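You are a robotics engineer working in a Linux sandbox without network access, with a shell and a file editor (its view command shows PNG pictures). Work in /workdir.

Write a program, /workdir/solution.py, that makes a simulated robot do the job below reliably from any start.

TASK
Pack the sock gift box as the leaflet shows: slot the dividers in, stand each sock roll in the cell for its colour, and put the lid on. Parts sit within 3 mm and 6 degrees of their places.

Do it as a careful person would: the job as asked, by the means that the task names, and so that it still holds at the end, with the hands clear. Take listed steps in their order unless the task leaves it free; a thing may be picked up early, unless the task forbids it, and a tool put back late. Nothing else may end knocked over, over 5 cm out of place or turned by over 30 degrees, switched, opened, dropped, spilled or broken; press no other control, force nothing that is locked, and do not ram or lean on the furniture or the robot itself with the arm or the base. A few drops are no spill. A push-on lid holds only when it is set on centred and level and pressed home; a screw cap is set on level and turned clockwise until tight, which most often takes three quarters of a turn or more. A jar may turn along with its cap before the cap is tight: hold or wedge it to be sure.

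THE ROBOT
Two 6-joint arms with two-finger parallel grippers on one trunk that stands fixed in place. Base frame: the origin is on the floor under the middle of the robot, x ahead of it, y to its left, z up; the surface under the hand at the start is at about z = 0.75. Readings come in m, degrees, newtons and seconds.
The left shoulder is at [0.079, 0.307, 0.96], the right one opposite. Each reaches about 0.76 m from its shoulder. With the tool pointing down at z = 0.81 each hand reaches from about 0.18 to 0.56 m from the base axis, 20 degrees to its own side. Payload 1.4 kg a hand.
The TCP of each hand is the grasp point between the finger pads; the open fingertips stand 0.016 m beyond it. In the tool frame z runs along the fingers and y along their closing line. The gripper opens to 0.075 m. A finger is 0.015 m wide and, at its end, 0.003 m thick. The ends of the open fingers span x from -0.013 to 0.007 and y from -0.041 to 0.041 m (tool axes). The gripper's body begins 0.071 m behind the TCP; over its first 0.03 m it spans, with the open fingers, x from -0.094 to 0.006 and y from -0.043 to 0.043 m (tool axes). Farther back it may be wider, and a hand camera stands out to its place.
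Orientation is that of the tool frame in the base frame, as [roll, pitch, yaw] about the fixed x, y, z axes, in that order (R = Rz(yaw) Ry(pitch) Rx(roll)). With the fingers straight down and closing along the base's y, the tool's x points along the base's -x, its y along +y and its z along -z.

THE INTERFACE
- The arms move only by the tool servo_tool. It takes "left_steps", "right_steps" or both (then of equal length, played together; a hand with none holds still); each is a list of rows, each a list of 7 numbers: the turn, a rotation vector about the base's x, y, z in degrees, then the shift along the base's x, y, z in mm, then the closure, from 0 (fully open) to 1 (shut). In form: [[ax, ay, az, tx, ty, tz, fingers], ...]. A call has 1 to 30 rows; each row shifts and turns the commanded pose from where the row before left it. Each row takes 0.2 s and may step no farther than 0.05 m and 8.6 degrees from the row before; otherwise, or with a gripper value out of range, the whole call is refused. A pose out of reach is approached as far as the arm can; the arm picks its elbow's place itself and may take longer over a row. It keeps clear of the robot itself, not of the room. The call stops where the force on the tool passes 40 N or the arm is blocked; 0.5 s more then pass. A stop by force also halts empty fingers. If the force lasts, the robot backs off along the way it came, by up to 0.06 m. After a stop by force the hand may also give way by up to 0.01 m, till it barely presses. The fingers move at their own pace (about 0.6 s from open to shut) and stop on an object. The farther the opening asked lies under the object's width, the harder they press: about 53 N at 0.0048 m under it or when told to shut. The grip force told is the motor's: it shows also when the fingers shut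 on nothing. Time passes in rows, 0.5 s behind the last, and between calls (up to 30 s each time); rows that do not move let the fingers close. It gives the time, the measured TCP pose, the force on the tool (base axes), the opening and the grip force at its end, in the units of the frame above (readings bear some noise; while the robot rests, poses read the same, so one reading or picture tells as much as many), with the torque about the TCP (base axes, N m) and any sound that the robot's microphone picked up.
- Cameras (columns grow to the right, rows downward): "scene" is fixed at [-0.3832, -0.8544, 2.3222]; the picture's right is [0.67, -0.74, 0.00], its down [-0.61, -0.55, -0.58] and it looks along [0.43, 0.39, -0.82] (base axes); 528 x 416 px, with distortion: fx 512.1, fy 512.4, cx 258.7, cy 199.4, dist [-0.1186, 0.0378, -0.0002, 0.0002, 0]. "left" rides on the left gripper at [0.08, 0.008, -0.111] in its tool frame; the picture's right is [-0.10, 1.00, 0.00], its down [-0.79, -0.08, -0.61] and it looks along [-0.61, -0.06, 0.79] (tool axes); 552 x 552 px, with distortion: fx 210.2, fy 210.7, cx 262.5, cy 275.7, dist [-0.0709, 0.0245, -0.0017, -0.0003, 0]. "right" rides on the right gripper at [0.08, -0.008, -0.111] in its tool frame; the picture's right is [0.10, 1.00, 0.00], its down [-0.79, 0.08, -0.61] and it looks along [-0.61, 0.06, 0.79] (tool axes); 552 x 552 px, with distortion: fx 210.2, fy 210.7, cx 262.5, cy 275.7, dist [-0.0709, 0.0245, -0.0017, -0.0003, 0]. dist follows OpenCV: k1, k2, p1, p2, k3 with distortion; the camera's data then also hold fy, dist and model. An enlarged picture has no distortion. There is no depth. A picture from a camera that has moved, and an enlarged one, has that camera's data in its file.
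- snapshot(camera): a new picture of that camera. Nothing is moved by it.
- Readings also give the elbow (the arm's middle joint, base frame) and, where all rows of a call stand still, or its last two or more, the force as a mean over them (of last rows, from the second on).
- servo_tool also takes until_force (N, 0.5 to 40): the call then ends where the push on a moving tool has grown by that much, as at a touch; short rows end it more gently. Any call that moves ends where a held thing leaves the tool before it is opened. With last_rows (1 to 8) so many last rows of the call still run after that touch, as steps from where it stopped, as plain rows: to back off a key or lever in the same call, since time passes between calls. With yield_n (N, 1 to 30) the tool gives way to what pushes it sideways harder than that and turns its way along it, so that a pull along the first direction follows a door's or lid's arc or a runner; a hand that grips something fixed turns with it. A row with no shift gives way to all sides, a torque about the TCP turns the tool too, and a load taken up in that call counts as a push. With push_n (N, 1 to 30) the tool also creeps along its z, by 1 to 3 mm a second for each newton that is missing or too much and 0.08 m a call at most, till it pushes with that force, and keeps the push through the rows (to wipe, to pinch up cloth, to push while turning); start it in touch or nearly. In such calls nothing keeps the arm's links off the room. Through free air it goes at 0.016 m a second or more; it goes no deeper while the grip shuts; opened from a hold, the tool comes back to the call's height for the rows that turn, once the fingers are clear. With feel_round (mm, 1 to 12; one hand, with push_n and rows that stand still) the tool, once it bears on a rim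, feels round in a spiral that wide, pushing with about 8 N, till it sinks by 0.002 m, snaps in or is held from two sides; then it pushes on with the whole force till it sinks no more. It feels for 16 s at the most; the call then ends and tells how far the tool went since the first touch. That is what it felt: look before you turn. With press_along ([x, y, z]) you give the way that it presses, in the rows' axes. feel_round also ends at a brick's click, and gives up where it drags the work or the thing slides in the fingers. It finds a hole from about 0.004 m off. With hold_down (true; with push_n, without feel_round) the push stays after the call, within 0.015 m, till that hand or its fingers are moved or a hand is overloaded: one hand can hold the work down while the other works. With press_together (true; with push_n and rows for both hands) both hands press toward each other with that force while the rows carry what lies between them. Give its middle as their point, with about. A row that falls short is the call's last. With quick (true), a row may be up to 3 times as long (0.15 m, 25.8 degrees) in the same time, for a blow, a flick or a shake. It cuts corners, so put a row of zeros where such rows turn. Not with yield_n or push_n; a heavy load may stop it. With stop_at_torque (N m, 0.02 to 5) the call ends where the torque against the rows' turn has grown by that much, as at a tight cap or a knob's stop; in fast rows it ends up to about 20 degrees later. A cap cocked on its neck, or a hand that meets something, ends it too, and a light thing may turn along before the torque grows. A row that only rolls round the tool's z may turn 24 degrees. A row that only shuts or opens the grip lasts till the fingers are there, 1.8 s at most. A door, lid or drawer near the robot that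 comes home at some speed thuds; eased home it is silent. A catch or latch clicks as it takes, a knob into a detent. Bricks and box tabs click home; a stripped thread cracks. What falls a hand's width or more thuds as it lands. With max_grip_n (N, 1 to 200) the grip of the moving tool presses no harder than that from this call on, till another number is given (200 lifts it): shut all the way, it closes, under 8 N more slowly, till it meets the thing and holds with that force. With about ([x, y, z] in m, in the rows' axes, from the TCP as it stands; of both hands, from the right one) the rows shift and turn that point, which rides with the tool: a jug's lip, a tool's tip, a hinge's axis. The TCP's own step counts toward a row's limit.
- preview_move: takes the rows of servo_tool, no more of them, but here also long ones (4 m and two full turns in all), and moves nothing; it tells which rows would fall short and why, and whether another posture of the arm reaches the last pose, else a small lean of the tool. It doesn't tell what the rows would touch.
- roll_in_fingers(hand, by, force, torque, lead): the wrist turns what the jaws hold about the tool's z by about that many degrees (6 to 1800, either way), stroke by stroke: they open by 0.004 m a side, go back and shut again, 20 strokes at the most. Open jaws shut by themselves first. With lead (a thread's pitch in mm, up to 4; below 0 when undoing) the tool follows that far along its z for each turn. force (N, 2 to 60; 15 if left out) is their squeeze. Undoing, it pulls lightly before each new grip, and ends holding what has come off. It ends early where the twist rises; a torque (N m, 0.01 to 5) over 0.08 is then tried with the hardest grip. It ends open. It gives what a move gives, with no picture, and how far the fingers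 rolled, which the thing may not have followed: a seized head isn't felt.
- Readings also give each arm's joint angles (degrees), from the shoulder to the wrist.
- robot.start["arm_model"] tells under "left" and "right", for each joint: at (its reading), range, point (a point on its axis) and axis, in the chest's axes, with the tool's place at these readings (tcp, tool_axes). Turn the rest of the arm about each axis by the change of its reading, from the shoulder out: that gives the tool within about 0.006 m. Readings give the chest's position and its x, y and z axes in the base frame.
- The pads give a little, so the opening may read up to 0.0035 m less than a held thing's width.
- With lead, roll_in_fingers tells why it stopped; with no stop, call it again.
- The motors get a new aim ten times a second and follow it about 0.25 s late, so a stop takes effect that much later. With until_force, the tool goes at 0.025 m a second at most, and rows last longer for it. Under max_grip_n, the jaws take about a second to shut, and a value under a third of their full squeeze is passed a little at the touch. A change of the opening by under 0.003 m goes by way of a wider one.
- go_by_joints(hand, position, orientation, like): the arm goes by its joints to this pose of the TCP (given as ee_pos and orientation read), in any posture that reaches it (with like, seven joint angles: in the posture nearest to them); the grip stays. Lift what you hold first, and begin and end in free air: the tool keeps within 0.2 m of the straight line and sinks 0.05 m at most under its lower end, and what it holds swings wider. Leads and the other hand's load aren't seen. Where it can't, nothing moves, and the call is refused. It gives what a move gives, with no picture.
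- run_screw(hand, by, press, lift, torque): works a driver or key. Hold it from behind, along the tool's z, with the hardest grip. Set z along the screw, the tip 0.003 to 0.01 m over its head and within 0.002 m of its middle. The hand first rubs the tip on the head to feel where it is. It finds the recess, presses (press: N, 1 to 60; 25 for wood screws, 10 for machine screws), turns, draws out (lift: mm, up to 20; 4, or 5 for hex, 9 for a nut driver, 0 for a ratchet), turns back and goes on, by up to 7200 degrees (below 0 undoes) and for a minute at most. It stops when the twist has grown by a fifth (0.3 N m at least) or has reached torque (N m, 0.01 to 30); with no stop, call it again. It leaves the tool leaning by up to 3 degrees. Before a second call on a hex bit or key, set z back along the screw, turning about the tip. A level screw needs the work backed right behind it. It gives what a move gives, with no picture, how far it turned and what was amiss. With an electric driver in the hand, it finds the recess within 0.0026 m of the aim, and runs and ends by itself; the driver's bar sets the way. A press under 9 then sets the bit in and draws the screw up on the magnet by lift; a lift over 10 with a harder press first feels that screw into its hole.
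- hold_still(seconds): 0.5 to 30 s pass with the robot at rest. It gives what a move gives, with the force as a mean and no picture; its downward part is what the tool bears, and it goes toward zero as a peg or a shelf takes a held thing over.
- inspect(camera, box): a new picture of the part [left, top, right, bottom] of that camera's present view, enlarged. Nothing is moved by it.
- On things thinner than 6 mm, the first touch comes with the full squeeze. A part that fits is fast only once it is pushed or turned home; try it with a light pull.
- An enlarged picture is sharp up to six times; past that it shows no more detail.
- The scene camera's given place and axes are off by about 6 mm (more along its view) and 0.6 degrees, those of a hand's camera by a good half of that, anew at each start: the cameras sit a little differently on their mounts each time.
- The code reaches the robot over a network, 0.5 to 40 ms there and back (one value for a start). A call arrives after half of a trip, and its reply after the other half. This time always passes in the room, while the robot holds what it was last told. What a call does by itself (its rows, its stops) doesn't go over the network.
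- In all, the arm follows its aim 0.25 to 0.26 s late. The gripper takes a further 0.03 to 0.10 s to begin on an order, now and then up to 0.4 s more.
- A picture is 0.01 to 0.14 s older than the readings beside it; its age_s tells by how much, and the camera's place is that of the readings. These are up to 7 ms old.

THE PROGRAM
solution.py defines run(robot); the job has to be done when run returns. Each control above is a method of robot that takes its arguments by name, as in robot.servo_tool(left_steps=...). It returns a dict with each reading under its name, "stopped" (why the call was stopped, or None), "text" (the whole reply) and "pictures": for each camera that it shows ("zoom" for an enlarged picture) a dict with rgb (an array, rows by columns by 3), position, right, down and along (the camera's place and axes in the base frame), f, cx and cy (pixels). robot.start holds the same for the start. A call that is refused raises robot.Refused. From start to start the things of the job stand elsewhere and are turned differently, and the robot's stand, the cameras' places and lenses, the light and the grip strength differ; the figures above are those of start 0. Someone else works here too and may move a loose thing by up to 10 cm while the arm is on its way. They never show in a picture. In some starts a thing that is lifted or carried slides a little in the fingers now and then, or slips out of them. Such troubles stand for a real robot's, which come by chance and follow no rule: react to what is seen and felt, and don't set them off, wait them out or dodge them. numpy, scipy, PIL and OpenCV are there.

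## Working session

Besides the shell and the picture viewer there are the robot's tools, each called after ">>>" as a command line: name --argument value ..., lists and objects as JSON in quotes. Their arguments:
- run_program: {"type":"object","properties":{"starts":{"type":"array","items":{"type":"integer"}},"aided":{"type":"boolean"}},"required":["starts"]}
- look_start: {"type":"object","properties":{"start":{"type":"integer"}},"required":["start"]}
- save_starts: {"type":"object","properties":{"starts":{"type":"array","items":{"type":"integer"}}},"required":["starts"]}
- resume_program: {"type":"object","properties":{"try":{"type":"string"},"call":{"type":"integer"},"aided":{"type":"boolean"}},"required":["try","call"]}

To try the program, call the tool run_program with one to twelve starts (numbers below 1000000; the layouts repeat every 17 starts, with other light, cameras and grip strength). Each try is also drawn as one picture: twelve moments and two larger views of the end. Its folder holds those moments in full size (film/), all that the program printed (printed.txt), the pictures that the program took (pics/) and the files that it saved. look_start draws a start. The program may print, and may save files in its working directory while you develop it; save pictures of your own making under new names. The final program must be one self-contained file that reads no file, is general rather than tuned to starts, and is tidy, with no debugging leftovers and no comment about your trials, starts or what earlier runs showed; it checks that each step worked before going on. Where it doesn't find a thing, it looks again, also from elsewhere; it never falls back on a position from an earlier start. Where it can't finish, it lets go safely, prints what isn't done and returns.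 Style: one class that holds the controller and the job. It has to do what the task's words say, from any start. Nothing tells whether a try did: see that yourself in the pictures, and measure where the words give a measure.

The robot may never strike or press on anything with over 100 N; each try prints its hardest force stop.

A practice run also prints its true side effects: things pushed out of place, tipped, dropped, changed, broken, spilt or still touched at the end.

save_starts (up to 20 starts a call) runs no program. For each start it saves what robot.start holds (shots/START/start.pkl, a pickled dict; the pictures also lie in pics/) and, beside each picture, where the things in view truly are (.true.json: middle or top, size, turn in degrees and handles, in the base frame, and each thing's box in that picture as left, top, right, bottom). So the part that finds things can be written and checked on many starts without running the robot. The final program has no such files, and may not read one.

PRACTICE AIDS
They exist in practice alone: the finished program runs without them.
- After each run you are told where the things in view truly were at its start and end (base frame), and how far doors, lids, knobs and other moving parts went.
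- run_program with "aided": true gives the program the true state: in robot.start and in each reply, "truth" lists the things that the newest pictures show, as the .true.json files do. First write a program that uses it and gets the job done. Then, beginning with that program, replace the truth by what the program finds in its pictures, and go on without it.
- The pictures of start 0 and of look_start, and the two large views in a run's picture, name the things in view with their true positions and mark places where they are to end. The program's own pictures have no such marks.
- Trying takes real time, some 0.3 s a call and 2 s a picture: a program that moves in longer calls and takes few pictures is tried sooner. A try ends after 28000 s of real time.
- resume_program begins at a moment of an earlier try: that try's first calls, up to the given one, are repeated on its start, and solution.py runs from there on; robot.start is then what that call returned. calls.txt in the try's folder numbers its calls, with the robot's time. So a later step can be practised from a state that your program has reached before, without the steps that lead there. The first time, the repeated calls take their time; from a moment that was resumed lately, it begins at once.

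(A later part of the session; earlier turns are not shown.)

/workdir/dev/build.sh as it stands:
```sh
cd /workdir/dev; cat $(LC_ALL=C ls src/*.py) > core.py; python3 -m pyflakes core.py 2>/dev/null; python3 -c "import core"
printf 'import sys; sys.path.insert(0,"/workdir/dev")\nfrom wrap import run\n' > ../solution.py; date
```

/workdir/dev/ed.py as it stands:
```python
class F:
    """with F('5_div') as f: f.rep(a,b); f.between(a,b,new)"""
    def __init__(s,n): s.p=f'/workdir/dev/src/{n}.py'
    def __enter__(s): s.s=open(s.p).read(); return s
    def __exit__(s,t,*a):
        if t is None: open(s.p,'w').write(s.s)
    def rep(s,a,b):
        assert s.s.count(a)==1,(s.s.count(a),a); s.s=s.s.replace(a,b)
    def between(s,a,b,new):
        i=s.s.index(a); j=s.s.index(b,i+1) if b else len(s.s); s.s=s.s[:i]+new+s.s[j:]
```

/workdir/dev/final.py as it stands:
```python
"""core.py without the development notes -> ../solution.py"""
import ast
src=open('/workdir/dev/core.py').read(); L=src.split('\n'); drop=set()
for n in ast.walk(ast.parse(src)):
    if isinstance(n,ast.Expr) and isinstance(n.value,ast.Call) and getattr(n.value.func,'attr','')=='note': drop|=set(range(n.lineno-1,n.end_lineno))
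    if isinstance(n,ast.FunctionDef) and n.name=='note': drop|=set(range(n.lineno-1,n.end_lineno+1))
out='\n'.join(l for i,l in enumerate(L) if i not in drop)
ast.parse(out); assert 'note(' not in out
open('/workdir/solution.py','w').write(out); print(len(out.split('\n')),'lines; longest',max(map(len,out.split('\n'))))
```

```bash
cd /workdir && sed -n 860,1290p solution.py
```

```text
            if self.slack(arm, pose) > 6:
                break
        return pose

    def park(self, arm):
        """Move an arm out to its own side, clear of the other arm and the work."""
        at = (250, 1.7 * arm_base(arm.side)[1], TABLE + 200)
        if length(self.tool(arm)[:3, 3] - at) > 30:
            self.travel(arm, hand_frame(at, 0, 0))

    # ----------------------------------------------------------- the cameras

    @staticmethod
    def camera_pose(picture):
        pose = frame(np.array(picture["position"]) * 1000)
        axes = np.array([picture["right"], picture["down"], picture["along"]]).T
        pose[:3, :3] = Rotation.from_matrix(axes).as_matrix()
        return pose

    def look(self, arm, points, margin=18):
        """An enlarged picture around these points, by an arm's camera or (None) the scene camera."""
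        camera = arm.side if arm else "scene"
        lens = self.robot.start["pictures"][camera]
        pose = self.tool(arm) @ arm.mount if arm else self.camera_pose(lens)
        seen = carry(inverse(pose), points)
        flat = np.clip(seen[:, :2] / np.maximum(seen[:, 2:], 10), -1.6, 1.6)
        square = (flat ** 2).sum(axis=1, keepdims=True)
        k1, k2 = lens.get("dist", (0, 0))[:2]
        pixels = flat * (1 + k1 * square + k2 * square ** 2) * lens["f"] + (lens["cx"], lens["cy"])
        size = np.array(lens["rgb"].shape[1::-1])
        low = np.clip(pixels.min(axis=0) - margin, 0, size - 60)
        high = np.clip(pixels.max(axis=0) + margin, low + 60, size)
        reply = self.robot.inspect(camera=camera, box=[int(v) for v in (*low, *high)])
        picture = reply["pictures"]["zoom"]
        rgb = cv2.GaussianBlur(np.asarray(picture["rgb"], np.float32), (0, 0), 0.6)
        usable = np.zeros(rgb.shape[:2], np.uint8)
        usable[3:-3, 3:-3] = 1
        view = Record(rgb=rgb, usable=usable, pose=pose, focal=picture["f"],
                      centre=np.array([picture["cx"], picture["cy"]]))
        if arm:
            view = masked(view, [carry(self.tool(arm), part) for part in self.hand_solids(arm)])
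        return view

    def hand_solids(self, arm):
        """The fingers and the gripper's body, a little enlarged, in the tool's frame."""
        half = self.opening(arm) / 2
        sections = (((9, -5, 18, 5), (9, -35, -12, 9)), ((9, -35, -12, 9), (9, -96, -52, 28)))
        solids = [[(x, s * (half + y), z) for front, back, z, thick in section
                   for x in (front, back) for y in (-1.5, thick)]
                  for section in sections for s in (-1, 1)]
        return solids + [list(product((9, -96), (-half - 40, half + 40), (-52, -140)))]

    def calibrate_mount(self, arm):
        """Find where the camera sits on the hand from the open fingers in its picture."""
        self.set_jaws(arm, JAW)
        tool = self.tool(arm)
        model = partial(finger_edges, opening=self.opening(arm))
        view = self.look(arm, carry(tool, model(None)[:, :3]), margin=14)
        view.usable[3:-3, 3:-3] = 1
        image = 60 * np.log(view.rgb.max(axis=2).clip(0, 120) + 20)
        _, normal, _ = trace(view, tool, model(None))
        shifts = np.array(list(product(np.arange(-12.0, 12.1), repeat=3)))
        pixels = project(view, carry(tool, model(None)[:, :3] + shifts[:, None]))
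        contrast = sample(image, pixels + 2.5 * normal) - sample(image, pixels - 2.5 * normal)
        start = tool @ frame(shifts[contrast.clip(0, 30).sum(axis=1).argmax()])
        fingers = fit(view, image, model, tool, (4, 4, 4, 0.2, 0.2, 0.2), (5, 3, 2.5), start=start)
        if fingers.support < 0.75:
            return False
        arm.mount = inverse(fingers.pose) @ view.pose
        return True

    def watch(self, arm, x, y, distance=300.0):
        """Take the camera to where it has a place on the table in clear view beside the fingers."""
        self.park(self.other(arm))
        for tilt in range(5, 61, 5):
            aim = hand_frame((x, y, TABLE + 30), bearing(arm.side, (x, y)) / 2, tilt)
            pose = aim @ frame((0.16 * distance - 80, 0, 111 - distance))
            if self.slack(arm, pose) > 6:
                break
        arm.width = 0
        self.travel(arm, pose)

    def surveys(self, arm, about, closely=False):
        """Views of an arm's half of the table from one place after another, the nearest to `about` first."""
        side = np.sign(arm_base(arm.side)[1])
        stops = sorted(product((450, 600, 300), side * np.array([420, 130])),
                       key=lambda stop: length(np.subtract(stop, about[:2])))
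        parts = list(product(((-85, 8), (-8, 85)), ((-125, -37), (-53, 35)))) if closely else [((-85, 85), (-125, 35))]
        for distance, (x, y) in product((310, 240), stops):
            self.watch(arm, x, y, distance)
            for across, down in parts:
                yield self.look(arm, carry(self.tool(arm) @ arm.mount, np.c_[across, down, (100, 100)]), 0)

    # --------------------------------------------------------------- the box

    def fit_box(self, view, start, spread, reaches=(6, 4, 3, 2)):
        """Fit the box, with what is in it, to a view."""
        tops = [carry(start @ roll.cell.place, roll_solid(RIM - FLOOR - 2, 3.0))
                for roll in self.rolls if roll.cell]
        model = partial(box_edges, dividers=self.dividers_in)
        return fit(masked(view, tops), white_on_blue(view), model, start, spread, reaches)

    def spot_box(self, view, guess, spread, span, turns):
        """The box's fit in a view, within `span` of a guess; None if it isn't there."""
        image = white_on_blue(view)
        if span > 20:
            starts = [fit(view, image, box_outline, pose, spread, (16, 12, 8, 5)).pose for _, pose in
                      search(view, image, box_outline, guess, span, turns, 3.0, blur=1.3, keep=4)]
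        else:
            model = partial(box_edges, dividers=self.dividers_in)
            starts = [guess, self.fit_box(view, guess, spread, (16, 12, 8)).pose,
                      search(view, image, model, guess, span, turns, 1.0, blur=1.2)[0][1]]
        best = max((self.fit_box(view, start, spread) for start in starts), key=weight_of)
        for _ in range(3):
            if best.support < 0.93:
                best = max(best, *(self.fit_box(view, best.pose @ frame(s * 4 * unit), spread, (9, 6, 4, 3, 2))
                                   for unit, s in product(np.eye(3), (-1, 1))), key=weight_of)
        needed = 24 if length(offset(guess, best.pose)) < 7 else 55
        return best if best.support > 0.6 and best.count > needed else None

    def look_at_box(self, arm, box, beyond):
        view = self.look(arm, carry(box, block(np.add(BOX_RIM, beyond), SHOULDER, RIM)), margin=10)
        return masked(view, [carry(self.tool(arm), arm.load)] if arm.load is not None else [])

    def sight_box(self, arm):
        """Look at the box from where the hand is. Its pose as this arm has to aim for it, or None."""
        spread = (8, 8, 4, 1.5, 1.5, 3) if arm.sighted else (15, 15, 10, 4, 4, 5)
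        for span, turns in ((12, (-2, 0, 2)), (130, range(-32, 33, 4)))[not arm.sighted:]:
            found = self.spot_box(self.look_at_box(arm, self.box, span / 2), self.box, spread, span, turns)
            if found is not None:
                seen = inverse(self.tool(arm)) @ found.pose
                self.learn(arm, found.pose, found.doubt)
                return self.tool(arm) @ seen
        return None

    def track_box(self, arm, box):
        """The box's pose after a small step of the hand; None if it has been moved meanwhile."""
        found = self.spot_box(self.look_at_box(arm, box, 4), box, (4, 4, 3, 1, 1, 1.5), 6, (0,))
        return None if found is None or length(offset(box, found.pose)[:2]) > 6 else found.pose

    def learn(self, arm, seen, blur):
        """Update the joints' errors and the box's place: the box stands level on the table."""
        joints = joint_angles(arm.side, self.tool(arm))
        grasp = inverse(tool_pose(arm.side, joints)) @ seen
        first = 0 if arm is self.left else 6
        slopes = np.zeros((6, 15))
        slopes[(0, 1, 5), (12, 13, 14)] = -1
        for k, unit in enumerate(np.eye(6)):
            slopes[:, first + k] = difference(seen, tool_pose(arm.side, joints + 0.1 * unit) @ grasp) / 0.1
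        miss = difference(seen, self.box)
        strayed = length(miss[:2]) + 2 * abs(miss[5]) > (10 if arm.sighted else 60)
        doubt = self.doubt + np.diag(np.square([0.06] * 12 + ([200, 200, 60] if strayed else [1, 1, 0.4])))
        noise = np.diag(np.square((2, 2, 1.5, 0.4, 0.4, 0.7)) + np.square(blur))
        gain = doubt @ slopes.T @ np.linalg.inv(slopes @ doubt @ slopes.T + noise)
        left, right, (x, y, turn) = np.split(gain @ miss, (6, 12))
        self.left.errors, self.right.errors = self.left.errors + left, self.right.errors + right
        self.box = moved(self.box, np.array([x, y, 0, 0, 0, turn]))
        self.doubt = doubt - gain @ slopes @ doubt
        arm.sighted = True

    def view_box(self, arm, height=CARRY + 10, back=0.0, turn=0.0, tilt=8.0):
        """Go over the box and look at it; if it isn't there, search the table for it."""
        self.park(self.other(arm))
        for _ in range(3):
            ahead = bearing(arm.side, self.box[:, 3])
            x, y, _ = carry(upright(self.box[:3, 3], ahead), (-back, 0, 0))
            self.travel(arm, self.lookout(arm, x, y, height, tilt, ahead + turn))
            box = self.sight_box(arm)
            if box is not None:
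                return box
            if arm.load is None:
                self.find_box()
            height += 25
        raise RuntimeError("the box can't be seen")

    def find_box(self):
        known = self.box is not None
        for view in self.surveys(self.right, self.box[:, 3] if known else (450, 0)):
            guess = upright((450, np.clip(view.pose[1, 3], -200, 200), TABLE),
                            heading_of(self.box) if known else 0)
            found = self.spot_box(view, guess, (15, 15, 10, 4, 4, 5), 330, range(-88, 89, 4))
            if found is not None:
                self.box = upright((*found.pose[:2, 3], TABLE), heading_of(found.pose))
                self.doubt[12:, 12:] += np.diag(np.square((200, 200, 60)))
                return
        raise RuntimeError("the box wasn't found")

    def calibrate(self, arm):
        """Learn an arm's camera mount and joint errors from several views of the box."""
        self.park(self.other(arm))
        ahead = bearing(arm.side, self.box[:, 3])
        for back, aside in ((50, 0), (90, 30), (10, -30), (130, 0), (60, 150)):
            x, y, _ = carry(upright(self.box[:3, 3], ahead), (-back, aside, 0))
            self.travel(arm, self.lookout(arm, x, y, 110), 110)
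            if self.calibrate_mount(arm):
                break
        else:
            raise RuntimeError(f"the {arm.side} camera can't make out its fingers")
        for stand in ((260, 0, 0, 5), (150, 120, 0, 35), (CARRY, -40, 45, 5)):
            self.view_box(arm, *stand)

    def reach_box(self, arm, aim, height):
        """Travel to a tool pose given in the box's frame, until the box is found where it was expected."""
        for _ in range(6):
            self.travel(arm, self.box @ aim, height)
            box = self.sight_box(arm)
            if box is None:
                self.view_box(arm)
            elif length(offset(box @ aim, self.tool(arm))) < 14:
                return box
        raise RuntimeError("the box doesn't stay in its place")

    def guide(self, arm, box, aim, lined_up, step, track=None):
        """Steer to a tool pose given in the box's frame, with a picture after each step.

        Ends when `lined_up` is content with the miss, told in the box's axes, or when
        the tool bears on something. Gives the box's pose, or None if the box got away.
        """
        for _ in range(14):
            miss = difference(inverse(box) @ self.tool(arm), aim)
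            if lined_up(miss) or self.bears(arm):
                break
            self.steer(arm, difference(self.tool(arm), raised(box @ aim, -np.clip(miss[2], 0, 2.5))), step)
            box = (track or self.track_box)(arm, box)
            if box is None:
                break
        return box

    # ---------------------------------------------------------- the dividers

    def dividers_to_try(self, size):
        """The standing dividers of a size: those already seen, then those of one new view after another."""
        views = self.surveys(self.right, self.box[:2, 3] - (0, 300))
        while True:
            for divider in sorted(self.loose_dividers, key=lambda d: -d.merit - d.whole):
                if divider.size == size:
                    self.loose_dividers = [d for d in self.loose_dividers if d is not divider]
                    yield divider
            view = next(views, None)
            if view is None:
                return
            view = masked(view, [carry(self.box, block(BOX_OUTER, 0, RIM))])
            self.loose_dividers = spot_dividers(view, upright((450, -380, TRAY), 90), (270, 330),
                                                np.arange(-30, 31, 1.0), 30, 0.8)

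    def plan_divider(self, arm, divider, place):
        """The grip, and the ways round for taking and placing, that suit the arm best."""
        shift = -7.0 if divider.size == SHORT else -20.0
        plans = []
        for tilt, take, lean, put in product(range(5, 36, 5), (0, 180), (0, 2, -2, 4, -4, 7, -7), (0, 180)):
            grip = hand_frame((shift, 0, DIVIDER_HEIGHT - 3 - 0.15 * tilt), 0, tilt)
            source = divider.pose @ upright((0, 0, 0), take)
            target = place @ upright((0, 0, 0), put)
            leaned = moved(grip, np.array([0, 0, 0, lean, 0, 0]))
            slack = self.slack(arm, source @ leaned, raised(source @ leaned, 40),
                               self.box @ target @ grip, raised(self.box @ target @ grip, 55))
            merit = min(slack, 7) + 0.02 * slack - 0.08 * abs(tilt - 10) - 0.4 * abs(lean)
            plans.append(Record(merit=merit, slack=slack, size=divider.size, grip=leaned,
                                held=inverse(grip), source=source, place=target))
        return max(plans, key=lambda plan: plan.merit)

    def take_divider(self, arm, plan):
        """Line the jaws up over a standing divider, grip it and lift it. Its pose in the hand, or None."""
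        pose = plan.source
        arm.width = 30
        self.travel(arm, raised(pose @ plan.grip, 40), 100)
        for attempt in range(6):
            view = self.look(arm, carry(pose, block((plan.size / 2 + 30, 20), 30, DIVIDER_HEIGHT)), 8)
            found = spot_dividers(view, pose, 16, np.arange(-4, 4.1, 0.5), 2, 0.55)
            if not found or found[0].size != plan.size:
                return None
            still = length(offset(pose, found[0].pose)[:2]) < 3
            pose = found[0].pose
            if attempt and still:
                break
            self.settle(arm, raised(pose @ plan.grip, 27), 1.5)
        if not self.settle(arm, pose @ plan.grip):
            return None
        along, _, up, _, pitch, _ = offset(inverse(plan.grip), inverse(self.tool(arm)) @ pose)
        if not self.grasp(arm, (0.8, 5), 200):
            return None
        held = plan.held @ frame((along, 0, up), (0, pitch, 0))
        return self.held_divider(arm, plan.size, held, 0, (0.1, 0.4, 0.1, 0.05, 0.1, 0.5))

    def held_divider(self, arm, size, held, beyond, spread=(0.1, 0.04, 3, 0.05, 5, 0.04)):
        """The divider's pose in the hand, measured anew if it has slid by more than `beyond`."""
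        tool = self.tool(arm)
        view = self.look(arm, carry(tool @ held, block((size / 4 + 12, 12), 0, DIVIDER_HEIGHT) - (size / 4, 0, 0)))
        found = fit_held_divider(view, size, tool @ held, spread)
        if found.support > 0.4 and np.abs(offset(tool @ held, found.pose)).max() > beyond:
            held = inverse(tool) @ found.pose
        arm.load = carry(held, block((size / 2 + 2, 3.5), -2, DIVIDER_HEIGHT + 1))
        return held

    def insert_divider(self, arm, size, held, place):
        """Bring the held divider over its grooves and slide it down them. False if it was lost."""
        clear = RIM - FLOOR

        def lined_up(miss):
            along, across, _ = miss[:3] @ place[:3, :3]
            at_ends = abs(across) + abs(np.radians(miss[5])) * size / 2
            return at_ends < 1.0 and abs(along) < 1.0 and length(miss[3:5]) < 1.0 and miss[2] > -3

        for attempt, (along, across) in enumerate(PROBES):
            box = self.reach_box(arm, raised(place, clear + 18) @ inverse(held), 100)
            if self.opening(arm) < 0.8:
                return False
            held = self.held_divider(arm, size, held, 1.4 if attempt == 1 else 4.5)
            aim = place @ frame((along, across, 0)) @ inverse(held)
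            box = self.guide(arm, box, raised(aim, clear + 4), lined_up, 8.0)
            if box is not None:
                if self.slide_home(arm, box @ aim) < DIVIDER_HEIGHT / 2 - 2:
                    return True
                held = self.held_divider(arm, size, held, 4.5)
                self.play(arm, [raised(box @ place, clear + 6) @ inverse(held)], stride=5.0)
                self.wiggle(arm, 2.5)
            self.lift(arm, 20)
        raise RuntimeError("a divider would not go into its grooves")

    def check_divider(self, arm, size, place):
        """How far each end of a slotted divider stands above its place; None if it isn't in its grooves.

        A doubtful view from one side is averaged with one from the other.
        """
        tool, views = self.tool(arm), []
        sides = [moved(raised(tool, 25), np.r_[s * 85 * tool[:3, 1], 0, 0, 0]) for s in (-1, 1)]
        for side in sorted(sides, key=lambda pose: length(pose[:2, 3] - self.box[:2, 3]) / 50
                           - min(self.slack(arm, pose), 8)):
            self.travel(arm, self.lookout(arm, *side[:2, 3], side[2, 3] - TABLE, 180 - lean_of(side),
                                          heading_of(side)), 100)
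            box = self.sight_box(arm)
            box = self.view_box(arm) if box is None else box
            view = self.look(arm, carry(box @ place, block((size / 2, 10), 20, DIVIDER_HEIGHT + 10)))
            fit_from = partial(fit, view, whiteness(view), partial(divider_edges, size=size), box @ place,
                               (0.5, 0.2, 6, 0.05, 3, 0.1), (6, 4, 2))
            found = max((fit_from(box @ place @ frame((0, 0, up), (0, pitch, 0)))
                         for up, pitch in ((0, 0), *product((5, 10, 15), (-3, 0, 3)))), key=weight_of)
            if found.support > 0.35:
                views.append(carry(inverse(box @ place) @ found.pose, [(-size / 2, 0, 0), (size / 2, 0, 0)])[:, 2])
                if views[0].max() < 2:
                    break
        return np.mean(views, axis=0) if views else None

    def push_down(self, arm, spot, force):
        """Press on a spot, given as a pose in the box's frame, with the shut fingertips."""
        aims = [spot @ upright((0, 0, 0), turn) @ top_grip(tilt, 0)
                for tilt in (0, 10, 20, 30) for turn in (90, -90, 45, -45, 135, -135)]
        aim = max(aims, key=lambda pose: min(self.slack(arm, self.box @ pose, raised(self.box @ pose, 40)), 6))
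        arm.width = 0
        self.travel(arm, raised(self.box @ aim, 25))
        self.settle(arm, raised(self.box @ aim, 8))
        self.lower(arm, self.box @ aim)
        self.press(arm, force)
        self.lift(arm, 45)

    def seat_divider(self, arm, size, place):
        """See that a divider is down in its grooves, and press an end home that isn't."""
        for force in (8, 8, 11, 11, 14, 14):
            ends = self.check_divider(arm, size, place)
            if ends is None:
                break
            if ends.max() < 2.5:
                return
            along = (size / 2 - 27) * (1 if ends[1] > ends[0] else -1)
            self.push_down(arm, place @ frame((along, 0, DIVIDER_HEIGHT + ends.max())), force)
        raise RuntimeError("a divider doesn't sit in its grooves")

    def slot_divider(self, size, axis, line):
        arm = self.right
        place = upright((0, line, FLOOR)) if axis == 0 else upright((line, 0, FLOOR), 90)
        for divider in islice(self.dividers_to_try(size), 14):
            plan = self.plan_divider(arm, divider, place)
            held = self.take_divider(arm, plan) if plan.slack > 1 else None
            if held is not None and self.insert_divider(arm, size, held, plan.place):
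                self.let_go(arm, 24, 35)
                self.seat_divider(arm, size, plan.place)
                self.dividers_in.append((axis, line))
                return
            arm.load = None
        raise RuntimeError("no standing divider of the needed length could be taken")

    # ------------------------------------------------------------- the rolls

    def pose_of(self, place):
        """Where a roll or a place for one is now; those in the box move with it."""
        return self.box @ place.cell.place if place.cell else place.pose

    def enter_rolls(self, seen):
        """Bring the list of rolls up to date with what a view shows."""
        for sight in seen:
            known = [roll for roll in self.rolls if length(self.pose_of(roll)[:2, 3] - sight.pose[:2, 3]) < 28]
            cells = [cell for cell in self.cells if length(offset(self.box @ cell.place, sight.pose)[:2]) < 20]
            if known:
                known[0].pose = sight.pose
            else:
                self.rolls.append(Record(**vars(sight), cell=cells[0] if cells else None, done=False, misses=0))

    def forget(self, roll):
        self.rolls = [other for other in self.rolls if other is not roll]

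    def missing_colours(self):
        return [name for name in COLOURS if sum(roll.colour == name for roll in self.rolls) < 2]

    def find_rolls(self, about):
        """Survey the table until two upright rolls of each colour are known."""
        for arm, count in ((self.left, 48), (self.right, 24)):
            for k, view in enumerate(islice(self.surveys(arm, about, closely=True), count)):
                self.enter_rolls(spot_rolls(view, np.r_[view.pose[:2, 3], TABLE + 2], 450))
                if k % 4 == 3 and not self.missing_colours():
                    return
        raise RuntimeError("no upright roll was found of: " + ", ".join(self.missing_colours()))

    def room_around(self, points, but=None, rim=RIM):
        """How far each point stays from the table, the robot's plate, the box, the lid and the rolls."""
        gaps = [points[:, 2] - TRAY, (np.abs(points) - PLATFORM).max(axis=1) - 10]
        for pose, top in ((self.box, rim), (self.lid, LID_HEIGHT)):
            gaps.append((np.abs(carry(inverse(pose), points)) - (*BOX_OUTER, top)).max(axis=1))
        posts = [(self.pose_of(roll), ROLL_RADIUS, ROLL_HEIGHT) for roll in self.rolls if roll is not but]
        for pose, radius, top in [(self.lid, BOW_RADIUS, BOW_TOP), *posts]:
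            beside = points - carry(pose, (0, 0, top))
            gaps.append(np.maximum(length(beside[:, :2]) - radius, beside[:, 2]))
        return np.min(gaps, axis=0)

    def camera_room(self, arm, *tools):
        middle = np.multiply(CAMERA, (1, 1 if arm is self.left else -1, 1))
        return self.room_around(np.array([carry(tool, middle) for tool in tools])).min() - 18

    def clearance(self, arm, tool, place, roll):
        """How far the fingers and the camera stay from other things when the tool has a roll at a place."""
        outline = [(7, z) for z in range(16, -33, -4)] + [(z - 19, z) for z in range(16, -13, -4)] + [(2, 16)]
        half = ROLL_RADIUS + (3.5 if place.cell else 6)
```

```bash
cd /workdir && sed -n 1290,1700p solution.py
```

```text
        half = ROLL_RADIUS + (3.5 if place.cell else 6)
        fingers = [(x, s * (half + np.interp(z, (-32, -12, 16), (16, 8, 3))), z) for x, z in outline for s in (-1, 1)]
        return min(self.camera_room(arm, tool),
                   self.room_around(carry(tool, fingers), roll, RIM - 5 * bool(place.cell)).min())

    def rate_grip(self, arm, place, roll, tilt, heading):
        """How comfortably an arm gets at a roll at a place. The flattest grips may fall a little short."""
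        pose, grip = facing(self.pose_of(place), heading), top_grip(tilt, ROLL_GRIP)
        short = pose @ frame((np.interp(tilt, (62, 67), (0, -16)), 0, 0)) @ grip
        slack = self.slack(arm, short, raised(short, 45)) - 2
        return slack if slack < -3 else min(slack, self.clearance(arm, pose @ grip, place, roll) - 1, 4)

    def rate_grips(self, arm, place, roll):
        """For each tilt, the best rating of a grip on a roll at a place, and its heading."""
        ratings = np.full((len(TILTS), 2), -np.inf)
        for (k, tilt), turn in product(enumerate(TILTS), (0, 10, -10, 22, -22, 35, -35, 50, -50, 70, -70)):
            heading = bearing(arm.side, self.pose_of(place)[:, 3]) + turn
            ease = self.rate_grip(arm, place, roll, tilt, heading) if ratings[k, 0] < 3.3 else 0
            if ease > 0 and ease - abs(turn) / 100 > ratings[k, 0]:
                ratings[k] = ease - abs(turn) / 100, heading
        return ratings

    def next_move(self):
        """The next carry of a roll: to its cell, or to where the next one can take it there.

        The cells farthest from the left arm come first, while the box is still open to view.
        """
        taken = [roll.cell for roll in self.rolls]
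        empty = [Record(cell=cell) for cell in self.cells if all(cell is not other for other in taken)]
        spots = [Record(cell=None, pose=pose) for pose in self.free_spots
                 if all(length(offset(pose, self.pose_of(roll))[:2]) > 50 for roll in self.rolls)
                 and all((np.abs(offset(thing, pose)[:2]) - BOX_OUTER).max() > 28 for thing in (self.box, self.lid))]
        waiting = [roll for roll in self.rolls if not roll.done]
        places = waiting + empty + spots
        rate = cache(lambda side, p, r: self.rate_grips(self.arms[side], places[p], waiting[r] if p == r else None))

        def best_move(r, start, end):
            moves = []
            for side, arm in self.arms.items():
                take, put = (rate(side, p, r if p == r else -1) for p in (start, end))
                merit = (np.minimum(take[:, 0], put[:, 0]) - 0.04 * np.abs(TILTS - 22) - waiting[r].misses
                         - abs(bearing(side, self.pose_of(places[start])[:, 3])) / 80
                         - 8 * (TILTS > FLAT) * bool(places[end].cell))
                k = merit.argmax()
                moves.append(Record(merit=merit[k], arm=arm, roll=waiting[r], place=places[end],
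                                    tilt=TILTS[k], take=take[k, 1], put=put[k, 1]))
            return max(moves, key=lambda move: move.merit)

        def relay(r, via, end):
            move = best_move(r, r, via)
            move.merit = min(move.merit, best_move(r, via, end).merit) - 0.3 * (places[via].cell is None)
            return move

        free = range(len(waiting), len(places))
        ends = sorted((p for p, place in enumerate(places) if place.cell),
                      key=lambda p: -length(self.pose_of(places[p])[:2, 3] - arm_base("left")[:2]))
        for least, end in product((2, 0, -5, -np.inf), ends):
            suited = [r for r, roll in enumerate(waiting) if roll.colour == places[end].cell.colour]
            if end in free:
                choices = ((best_move(r, r, end) for r in suited),
                           (relay(r, via, end) for r, via in product(suited, free) if via != end))
            elif end in suited:
                choices = ([best_move(end, end, end)],)
            else:
                choices = ([best_move(end, end, via) for via in free if least < 0],)
            for moves in choices:
                move = max(moves, key=lambda move: move.merit, default=None)
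                if move and move.merit > least:
                    return move
        raise RuntimeError("the remaining rolls are out of the hands' reach")

    def packed_roll(self, arm, place):
        return spot_packed_roll(self.look(arm, carry(place, block((32, 32), 30, ROLL_HEIGHT)), 0), place)

    def sight_roll(self, arm, roll):
        """Look for a roll where it should be. Its pose as this arm has to aim for it, or None."""
        box = self.sight_box(arm) if roll.cell else None
        pose = None if box is None else self.packed_roll(arm, box @ roll.cell.place)
        if pose is not None:
            return pose
        at = self.pose_of(roll)[:3, 3]
        for span in (45, 125):
            seen = spot_rolls(self.look(arm, at + block((span, span), 15, ROLL_HEIGHT), 0), at, span)
            self.enter_rolls(seen)
            if seen and length(seen[0].pose[:2, 3] - at[:2]) < 28 and seen[0].colour == roll.colour:
                return seen[0].pose
        self.forget(roll)
        return None

    def take_roll(self, move):
        """Line the jaws up over a roll, grip its top and lift it. Its pose in the hand, or None."""
        arm, roll = move.arm, move.roll
        grip, pose = top_grip(move.tilt, ROLL_GRIP), self.pose_of(roll)
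        hover = max(38, ROLL_HEIGHT + 34 - (grip @ arm.mount)[2, 3])
        self.park(self.other(arm))
        arm.width = 2 * ROLL_RADIUS + (8 if roll.cell else 12)
        self.travel(arm, drawn_in(arm.side, raised(facing(pose, move.take) @ grip, hover + 12), 12))
        for attempt in range(6):
            before, pose = pose, self.sight_roll(arm, roll)
            if pose is None or not roll.cell and self.rate_grip(arm, roll, roll, move.tilt, move.take) < -2.5:
                return None
            goal = facing(pose, move.take) @ grip
            if attempt and length(pose[:3, 3] - before[:3, 3]) < 3:
                break
            self.settle(arm, drawn_in(arm.side, raised(goal, hover), 7), 1.5)
        if not self.settle(arm, drawn_in(arm.side, goal, 2.5)):
            return None
        along, _, up, _, pitch, _ = offset(inverse(grip), inverse(self.tool(arm)) @ facing(pose, move.take))
        if not self.grasp(arm, (35, 45), 30):
            return None
        if not roll.cell and lean_of(pose) < 2.2:
            self.free_spots.append(upright(pose[:3, 3]))
        self.forget(roll)
        return self.held_roll(arm, inverse(grip) @ frame((along, 0, up), (0, pitch, 0)))

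    def held_roll(self, arm, held):
        """The roll's pose in the hand, measured by its band; None if the hand is empty."""
        arm.load = None
        if self.opening(arm) < 30:
            return None
        guess = self.tool(arm) @ held
        view = self.look(arm, carry(guess, roll_solid(0, 8)), 0)
        image = 2 * tone(view)
        found = max((fit(view, image, band_edges, guess, (3, 0.6, 4, 0.6, 5, 0.01), (20, 12, 8, 5, 3),
                         start=guess @ frame((0, 0, slid))) for slid in (0, -4, -8)), key=lambda f: f.count)
        held = inverse(self.tool(arm)) @ found.pose if found.support > 0.6 else held
        arm.load = carry(held, roll_solid(-2, 2))
        return held

    def put_roll(self, move, held):
        """Stand the held roll at its place and let go. False if it was lost on the way."""
        arm, cell = move.arm, move.place.cell
        for _ in range(5):
            if cell:
                place = facing(cell.place, move.put - heading_of(self.box))
                box = self.reach_box(arm, raised(place, 68) @ inverse(held), CARRY)
            else:
                place = facing(move.place.pose, move.put)
                self.travel(arm, raised(place, 60) @ inverse(held))
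            held = self.held_roll(arm, held)
            if held is None:
                return False
            if cell:
                too_deep = max(RIM - FLOOR - 1 - carry(inverse(held), (7, 0, FINGERTIP))[2], 0)
                height = self.sink_roll(arm, box, raised(place, too_deep) @ inverse(held), move.tilt > FLAT)
            else:
                self.settle(arm, raised(place, 1) @ inverse(held), 1.0)
                height = offset(place, self.tool(arm) @ held)[2]
            if height < 7:
                self.let_go(arm, 2 * ROLL_RADIUS + 7, 45 + 1.5 * max(0, move.tilt - 40))
                return True
            self.lift(arm, 40)
        raise RuntimeError(f"a {move.roll.colour} roll would not go down into its place")

    def sink_roll(self, arm, box, aim, blind):
        """Guide the held roll into its cell, down to just over the floor. How far short it ends."""

        def over_cell(miss):
            return length(miss[:2]) < 1.8 and length(miss[3:5]) < 1.5 and miss[2] > -5

        def centred(miss):
            return length(miss[:2]) < 0.6 and miss[2] > -1.5

        box = self.guide(arm, box, raised(aim, 48), over_cell, 12.0)
        if box is not None and blind:
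            self.settle(arm, raised(box @ aim, 3))
        elif box is not None:
            self.settle(arm, raised(box @ aim, 12), 3.0)
            box = self.track_box(arm, box)
            box = None if box is None else self.guide(arm, box, raised(aim, 3), centred, 8.0)
        return np.inf if box is None else difference(box @ aim, self.tool(arm))[2]

    def check_rolls(self, arm, rolls, stands):
        """Measure rolls in the box, from one stand after another while some seem to be out of place."""
        sights = [[] for _ in rolls]
        for roll in rolls:
            roll.done = False
        for stand in stands:
            box = self.view_box(arm, *stand) if stand else self.sight_box(arm)
            for roll, misses in zip(rolls, sights):
                pose = None if box is None or roll.done else self.packed_roll(arm, box @ roll.cell.place)
                if pose is not None:
                    misses.append(offset(box @ roll.cell.place, pose @ frame((0, 0, ROLL_HEIGHT)))[:2])
                    roll.done = length(np.mean(misses, axis=0)) < min(2.2 + roll.misses / 3, 2.8)
            if all(roll.done for roll in rolls):
                return True
        for roll, misses in zip(rolls, sights):
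            roll.misses += 0.5 * (not roll.done)
            if not misses:
                self.forget(roll)
        return False

    def carry_roll(self, move):
        arm, roll, cell = move.arm, move.roll, move.place.cell
        held = self.take_roll(move)
        if held is None:
            roll.misses += 0.5
        elif self.put_roll(move, held):
            roll.cell, roll.pose = cell, self.pose_of(move.place)
            self.rolls.append(roll)
            if cell and cell.colour == roll.colour:
                self.check_rolls(arm, [roll], (None, *OVERVIEWS))

    def rolls_done(self):
        return sum(roll.done for roll in self.rolls)

    def fill_cells(self):
        about, reviews = self.box[:2, 3] + (0, 400), 0
        for _ in range(45):
            if self.rolls_done() == len(self.cells):
                reviews += 1
                if reviews > 2 or self.check_rolls(self.right, [r for r in self.rolls if r.done], OVERVIEWS):
                    return
            if self.missing_colours():
                self.find_rolls(about)
            move = self.next_move()
            about = self.pose_of(move.roll)[:2, 3]
            self.carry_roll(move)
        raise RuntimeError("the rolls don't stay in their places")

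    # --------------------------------------------------------------- the lid

    def find_lid(self, arm):
        about = self.box[:2, 3] + (200, 0) if self.lid is None else self.lid[:2, 3]
        for view in chain(self.surveys(arm, about), self.surveys(self.other(arm), about)):
            found = spot_lid(view, upright((*about, TABLE)), (15, 15, 4, 1.5, 1.5, 4), 300, range(-88, 89, 4))
            if found is not None:
                self.lid = upright((*found[:2, 3], TABLE), heading_of(found))
                return
        raise RuntimeError("the lid wasn't found")

    def plan_lid(self, tried):
        """The arm, the grip on the bow and the way round on the box that suit best, unlike those tried."""
        plans = []
        for arm, tilt, turn, put in product(self.arms.values(), range(10, 62, 3), range(-50, 51, 10), (0, 180)):
            heading = bearing(arm.side, self.lid[:, 3]) + turn - heading_of(self.lid)
            grip = upright((0, 0, 0), heading) @ top_grip(tilt, LID_HEIGHT + 4)
            place = upright((0, 0, SHOULDER), put)
            ends = (self.lid @ grip, self.box @ place @ grip)
            ease = min(self.slack(arm, *ends, *(raised(end, 80) for end in ends)), self.camera_room(arm, *ends), 7)
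            like = sum(length(offset(plan.grip, grip)[3:]) < 15 for plan in tried)
            merit = ease - 0.1 * abs(tilt - 22) - abs(turn) / 50 - 0.7 * like
            plans.append(Record(merit=merit, arm=arm, grip=grip, place=place))
        return max(plans, key=lambda plan: plan.merit)

    def take_lid(self, arm, plan):
        """Line the jaws up over the bow, grip it and lift the lid. Its pose in the hand, or None."""
        arm.width = JAW
        planned = self.lid
        self.travel(arm, raised(self.lid @ plan.grip, 65))
        for attempt in range(6):
            view = self.look(arm, carry(self.lid, block(np.add(BOX_OUTER, 25), 0, LID_HEIGHT)))
            pose = spot_lid(view, self.lid, (8, 8, 3, 1.5, 1.5, 3), 110, range(-32, 33, 4))
            if pose is None:
                self.find_lid(arm)
                return None
            still, self.lid = length(offset(self.lid, pose)[:2]) < 3, pose
            if length(offset(planned, pose)) > 20:
                return None
            if attempt and still:
                break
            self.settle(arm, raised(pose @ plan.grip, 45), 1.5)
        if not self.settle(arm, self.lid @ plan.grip):
            return None
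        held = inverse(self.tool(arm)) @ self.lid
        if not self.grasp(arm, (10, 56), 200):
            return None
        arm.load = carry(held, block(BOX_OUTER, 0, LID_HEIGHT))
        view = self.look(arm, carry(self.tool(arm), arm.load))
        pose = spot_lid(view, self.tool(arm) @ held, (4, 4, 3, 3, 3, 5), 12, range(-44, 45, 4))
        return held if pose is None else inverse(self.tool(arm)) @ pose

    def stand_by(self, arm):
        """Put a hand beside the box, where its camera sees under the lid. The box as it sees it."""
        side = np.sign(arm_base(arm.side)[1])
        arm.width = 0
        for _ in range(4):
            x, y = self.box[:2, 3] + (-60, side * 185)
            self.travel(arm, self.lookout(arm, max(x, 270), y, 200, 12, -side * 15), 200)
            expected, box = self.box, self.sight_box(arm)
            if box is not None and length(offset(expected, box)[:2]) < 20:
                return box
        raise RuntimeError("the box can't be seen")

    def watch_lid(self, scene, guess):
        """The lid's pose in the box's frame as the watching hand sees it, or None."""
        lid = scene.box @ guess
        solid = block(np.add(BOX_OUTER, 1), -1, LID_HEIGHT + 1)
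        view = self.look(scene.arm, np.vstack([carry(scene.box, solid), carry(lid, solid)]), 12)
        carrier = self.other(scene.arm)
        view = masked(view, [carry(self.tool(carrier), part) for part in self.hand_solids(carrier)])
        lid = spot_lid(view, lid, (8, 8, 6, 4, 4, 3), 30, range(-8, 9, 2))
        if lid is None:
            return None
        if offset(scene.box, lid)[2] > RIM:
            under = partial(fit, masked(view, [carry(lid, solid)]), white_on_blue(view), box_outline, scene.box,
                            (3, 3, 0.05, 0.05, 0.05, 1))
            box = under((3, 2))
            box = box if box.support > 0.8 else max(box, under((9, 6, 4, 3, 2)), key=weight_of)
            if box.support < 0.5:
                return None
            scene.box = box.pose
        return inverse(scene.box) @ lid

    def put_lid(self, arm, scene, held, place):
        """Bring the held lid over the box, slide it down the rim and press it home. False if it was lost."""
        clear = RIM - SHOULDER

        def track(_arm, box):
            lid = self.watch_lid(scene, inverse(box) @ self.tool(arm) @ held)
            return None if lid is None else self.tool(arm) @ held @ inverse(lid)

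        def lined_up(miss):
            return length(miss[:2]) < 0.8 and abs(miss[5]) < 0.4 and length(miss[3:5]) < 0.7 and miss[2] > -3

        for probe in PROBES:
            self.travel(arm, raised(self.box @ place, clear + 36) @ inverse(held), LID_CARRY)
            if self.opening(arm) < 10:
                return False
            box = track(arm, self.box)
            if box is not None:
                held = inverse(self.tool(arm)) @ moved(self.tool(arm) @ held,
                                                       difference(box, self.box) * (0, 0, 0, 1, 1, 1))
                box = track(arm, self.box)
            aim = place @ frame((*probe, 0)) @ inverse(held)
            box = None if box is None else self.guide(arm, box, raised(aim, clear + 8), lined_up, 8.0, track)
            if box is None:
                self.travel(arm, raised(arm.taken_at, 100), LID_CARRY)
                scene.box = self.stand_by(scene.arm)
            elif self.slide_home(arm, box @ aim) < 8:
                self.press(arm, 8)
                return True
        raise RuntimeError("the lid would not go on")

    def seat_lid(self, arm, scene, place):
        """See that the lid is down all round, and press a corner home that isn't."""
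        corners = block(np.subtract(BOX_OUTER, 10), LID_HEIGHT, LID_HEIGHT)
        for _ in range(4):
            lid = self.watch_lid(scene, place)
            if lid is None:
                break
            highest = max(carry(lid, corners), key=lambda corner: corner[2])
            if highest[2] < SHOULDER + LID_HEIGHT + 3:
                return
            self.push_down(arm, upright(highest * (0.6, 0.6, 1)), 8)
        raise RuntimeError("the lid doesn't sit home")

    def close_box(self):
        tried = []
        for _ in range(8):
            plan = self.plan_lid(tried)
            arm = plan.arm
            self.park(arm)
            scene = Record(arm=self.other(arm), box=self.stand_by(self.other(arm)))
            held = self.take_lid(arm, plan)
            if held is not None and self.put_lid(arm, scene, held, plan.place):
                self.let_go(arm, JAW, 50)
                self.seat_lid(arm, scene, plan.place)
                return
            arm.load = None
            tried.append(plan)
        raise RuntimeError("the lid could not be taken")

    # --------------------------------------------------------------- the job

    def pack(self):
        self.find_box()
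        self.calibrate(self.right)
        self.calibrate(self.left)
        self.park(self.left)
        for line in grid_lines(2)[::-1]:
            self.slot_divider(LONG, 1, line)
        for line in grid_lines(3)[[1, 2, 0]]:
            self.slot_divider(SHORT, 0, line)
        self.find_lid(self.right)
        self.fill_cells()
        self.close_box()

    def withdraw(self, arm):
        """Set down what a hand still holds where it was taken, and move the hand clear."""
        try:
            if arm.load is not None:
                self.travel(arm, raised(arm.taken_at, 60))
                self.lower(arm, arm.taken_at)
                self.let_go(arm, min(self.opening(arm) + 14, JAW), 50)
            self.park(arm)
        except (RuntimeError, self.robot.Refused) as trouble:
            print(f"The {arm.side} hand could not be withdrawn: {trouble}.")

    def run(self):
        try:
            self.pack()
            print("The gift box is packed and closed.")
        except (RuntimeError, self.robot.Refused) as trouble:
            print(f"Stopped: {trouble}. Not done: {5 - len(self.dividers_in)} dividers, "
                  f"{len(self.cells) - self.rolls_done()} rolls and the lid.")
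        for arm in (self.left, self.right):
            self.withdraw(arm)


def run(robot):
    GiftBoxPacker(robot).run()
```

```bash
cd /workdir/dev && ls; python3 cells.py 024 2>&1 | tail -30; cat > /tmp/unused.py <<'EOF'
import ast, re, sys
src=open('/workdir/solution.py').read()
tree=ast.parse(src)
names=[]
for n in ast.walk(tree):
    if isinstance(n,(ast.FunctionDef,ast.ClassDef)): names.append(n.name)
for n in tree.body:
    if isinstance(n,ast.Assign):
        for t in n.targets:
            for m in ast.walk(t):
                if isinstance(m,ast.Name): names.append(m.id)
    if isinstance(n,(ast.Import,ast.ImportFrom)):
        for a in n.names: names.append(a.asname or a.name)
for name in names:
    if len(re.findall(r'\b'+re.escape(name)+r'\b',src))<2: print('unused',name)
for f in ast.walk(tree):
    if isinstance(f,ast.FunctionDef):
        st={m.id for m in ast.walk(f) if isinstance(m,ast.Name) and isinstance(m.ctx,ast.Store)}|{a.arg for a in f.args.args}
        ld={m.id for m in ast.walk(f) if isinstance(m,ast.Name) and isinstance(m.ctx,ast.Load)}
        for v in st-ld:
            if not v.startswith('_') and v!='self': print('unused local',f.name,v)
EOF
python3 /tmp/unused.py
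```

```text
__pycache__
a.png
b.png
base.py
build.sh
bundle.pkl
bundle.py
cells.py
core.py
e.py
ed.py
evalbox.py
final.py
fr.py
fr2.py
geo.pkl
geo.py
graze.py
judge.py
kin.py
lg
lidgeo.py
m_left0.png
m_left1.png
m_right0.png
m_right1.png
m_scene0.png
m_scene1.png
mont.py
plansim.py
puts.py
raw.py
raw2.py
raw3.py
reach.py
rollgeo.py
rollposes.pkl
sc.py
solution_v1.py
src
summ.py
t.py
t2.py
t3.py
tools.py
wrap.py
x_shove.py
zl.py
[51.  76.5] 2 [0.1  0.59] [0.22 0.26] max 0.9
[51.  25.5] 5 [-0.13 -0.19] [0.71 0.76] max 1.5
[ 51.  -25.5] 8 [-0.02 -0.22] [0.32 0.35] max 0.7
[ 51.  -76.5] 8 [-0.13 -0.43] [0.37 0.67] max 1.9
[ 0.  76.5] 8 [0.22 0.4 ] [0.61 0.46] max 1.3
[ 0.  25.5] 8 [-0.03  0.4 ] [0.55 0.34] max 1.1
[  0.  -25.5] 8 [-0.18  0.11] [0.53 0.7 ] max 1.2
[  0.  -76.5] 8 [-0.69 -0.03] [0.86 0.53] max 2.6
[-51.   76.5] 8 [-0.1   0.01] [0.61 0.59] max 1.6
[-51.   25.5] 8 [0.03 0.43] [0.73 0.54] max 1.4
[-51.  -25.5] 3 [0.23 0.24] [0.45 0.28] max 0.9
[-51.  -76.5] 6 [-0.7 -0.1] [0.26 0.45] max 1.1
80 [1.16 1.18 1.18 1.19 1.24 1.33 1.42 1.45 1.5  1.57 1.88 2.59]
unused __init__
```

```bash
cd /workdir/dev && python3 - <<'EOF'
from ed import F
with F('0_head') as f:
    f.rep('''JAW = 75.0                      # widest opening
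FINGERTIP = 16.0                # reach of the fingers beyond the TCP
CARRY, LID_CARRY = 135.0, 168.0  # heights of the TCP at which a roll and the lid clear everything
CAMERA = (84.0, 8.0, -115.0)    # middle''','''JAW = 75.0                        # widest opening
FINGERTIP = 16.0                  # reach of the fingers beyond the TCP
CARRY, LID_CARRY = 135.0, 168.0   # heights of the TCP at which a roll and the lid clear everything
CAMERA = (84.0, 8.0, -115.0)      # middle''')
with F('9_run') as f:
    f.rep('''        except (RuntimeError, self.robot.Refused) as trouble:
            print(f"Stopped''','''        except (RuntimeError, ValueError, self.robot.Refused) as trouble:
            print(f"Stopped''')
EOF
cd /workdir; bash dev/build.sh; python3 dev/final.py; sed -n 16,26p solution.py; tail -18 solution.py; grep -n "note\|truth\|open(" solution.py; python3 -c "import solution"; cp solution.py dev/solution_v2.py
```

```text
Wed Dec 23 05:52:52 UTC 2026
1692 lines; longest 119

TABLE, TRAY = 750.0, 754.0
JAW = 75.0                        # widest opening
FINGERTIP = 16.0                  # reach of the fingers beyond the TCP
CARRY, LID_CARRY = 135.0, 168.0   # heights of the TCP at which a roll and the lid clear everything
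CAMERA = (84.0, 8.0, -115.0)      # middle of the left camera's housing, in the tool's frame
PLATFORM = (162.0, 437.0, 858.0)  # front, side and top of the robot's own plate
JOINT_LOW = np.array([-148, -88, 14, -88, -88, -118])
JOINT_HIGH = np.array([148, 118, 175, 88, 88, 118])
JOINT_GIVE = np.degrees(1e-3 / np.array([80, 80, 80, 10, 10, 10]))  # per N mm

                self.let_go(arm, min(self.opening(arm) + 14, JAW), 50)
            self.park(arm)
        except (RuntimeError, self.robot.Refused) as trouble:
            print(f"The {arm.side} hand could not be withdrawn: {trouble}.")

    def run(self):
        try:
            self.pack()
            print("The gift box is packed and closed.")
        except (RuntimeError, ValueError, self.robot.Refused) as trouble:
            print(f"Stopped: {trouble}. Not done: {5 - len(self.dividers_in)} dividers, "
                  f"{len(self.cells) - self.rolls_done()} rolls and the lid.")
        for arm in (self.left, self.right):
            self.withdraw(arm)


def run(robot):
    GiftBoxPacker(robot).run()
```

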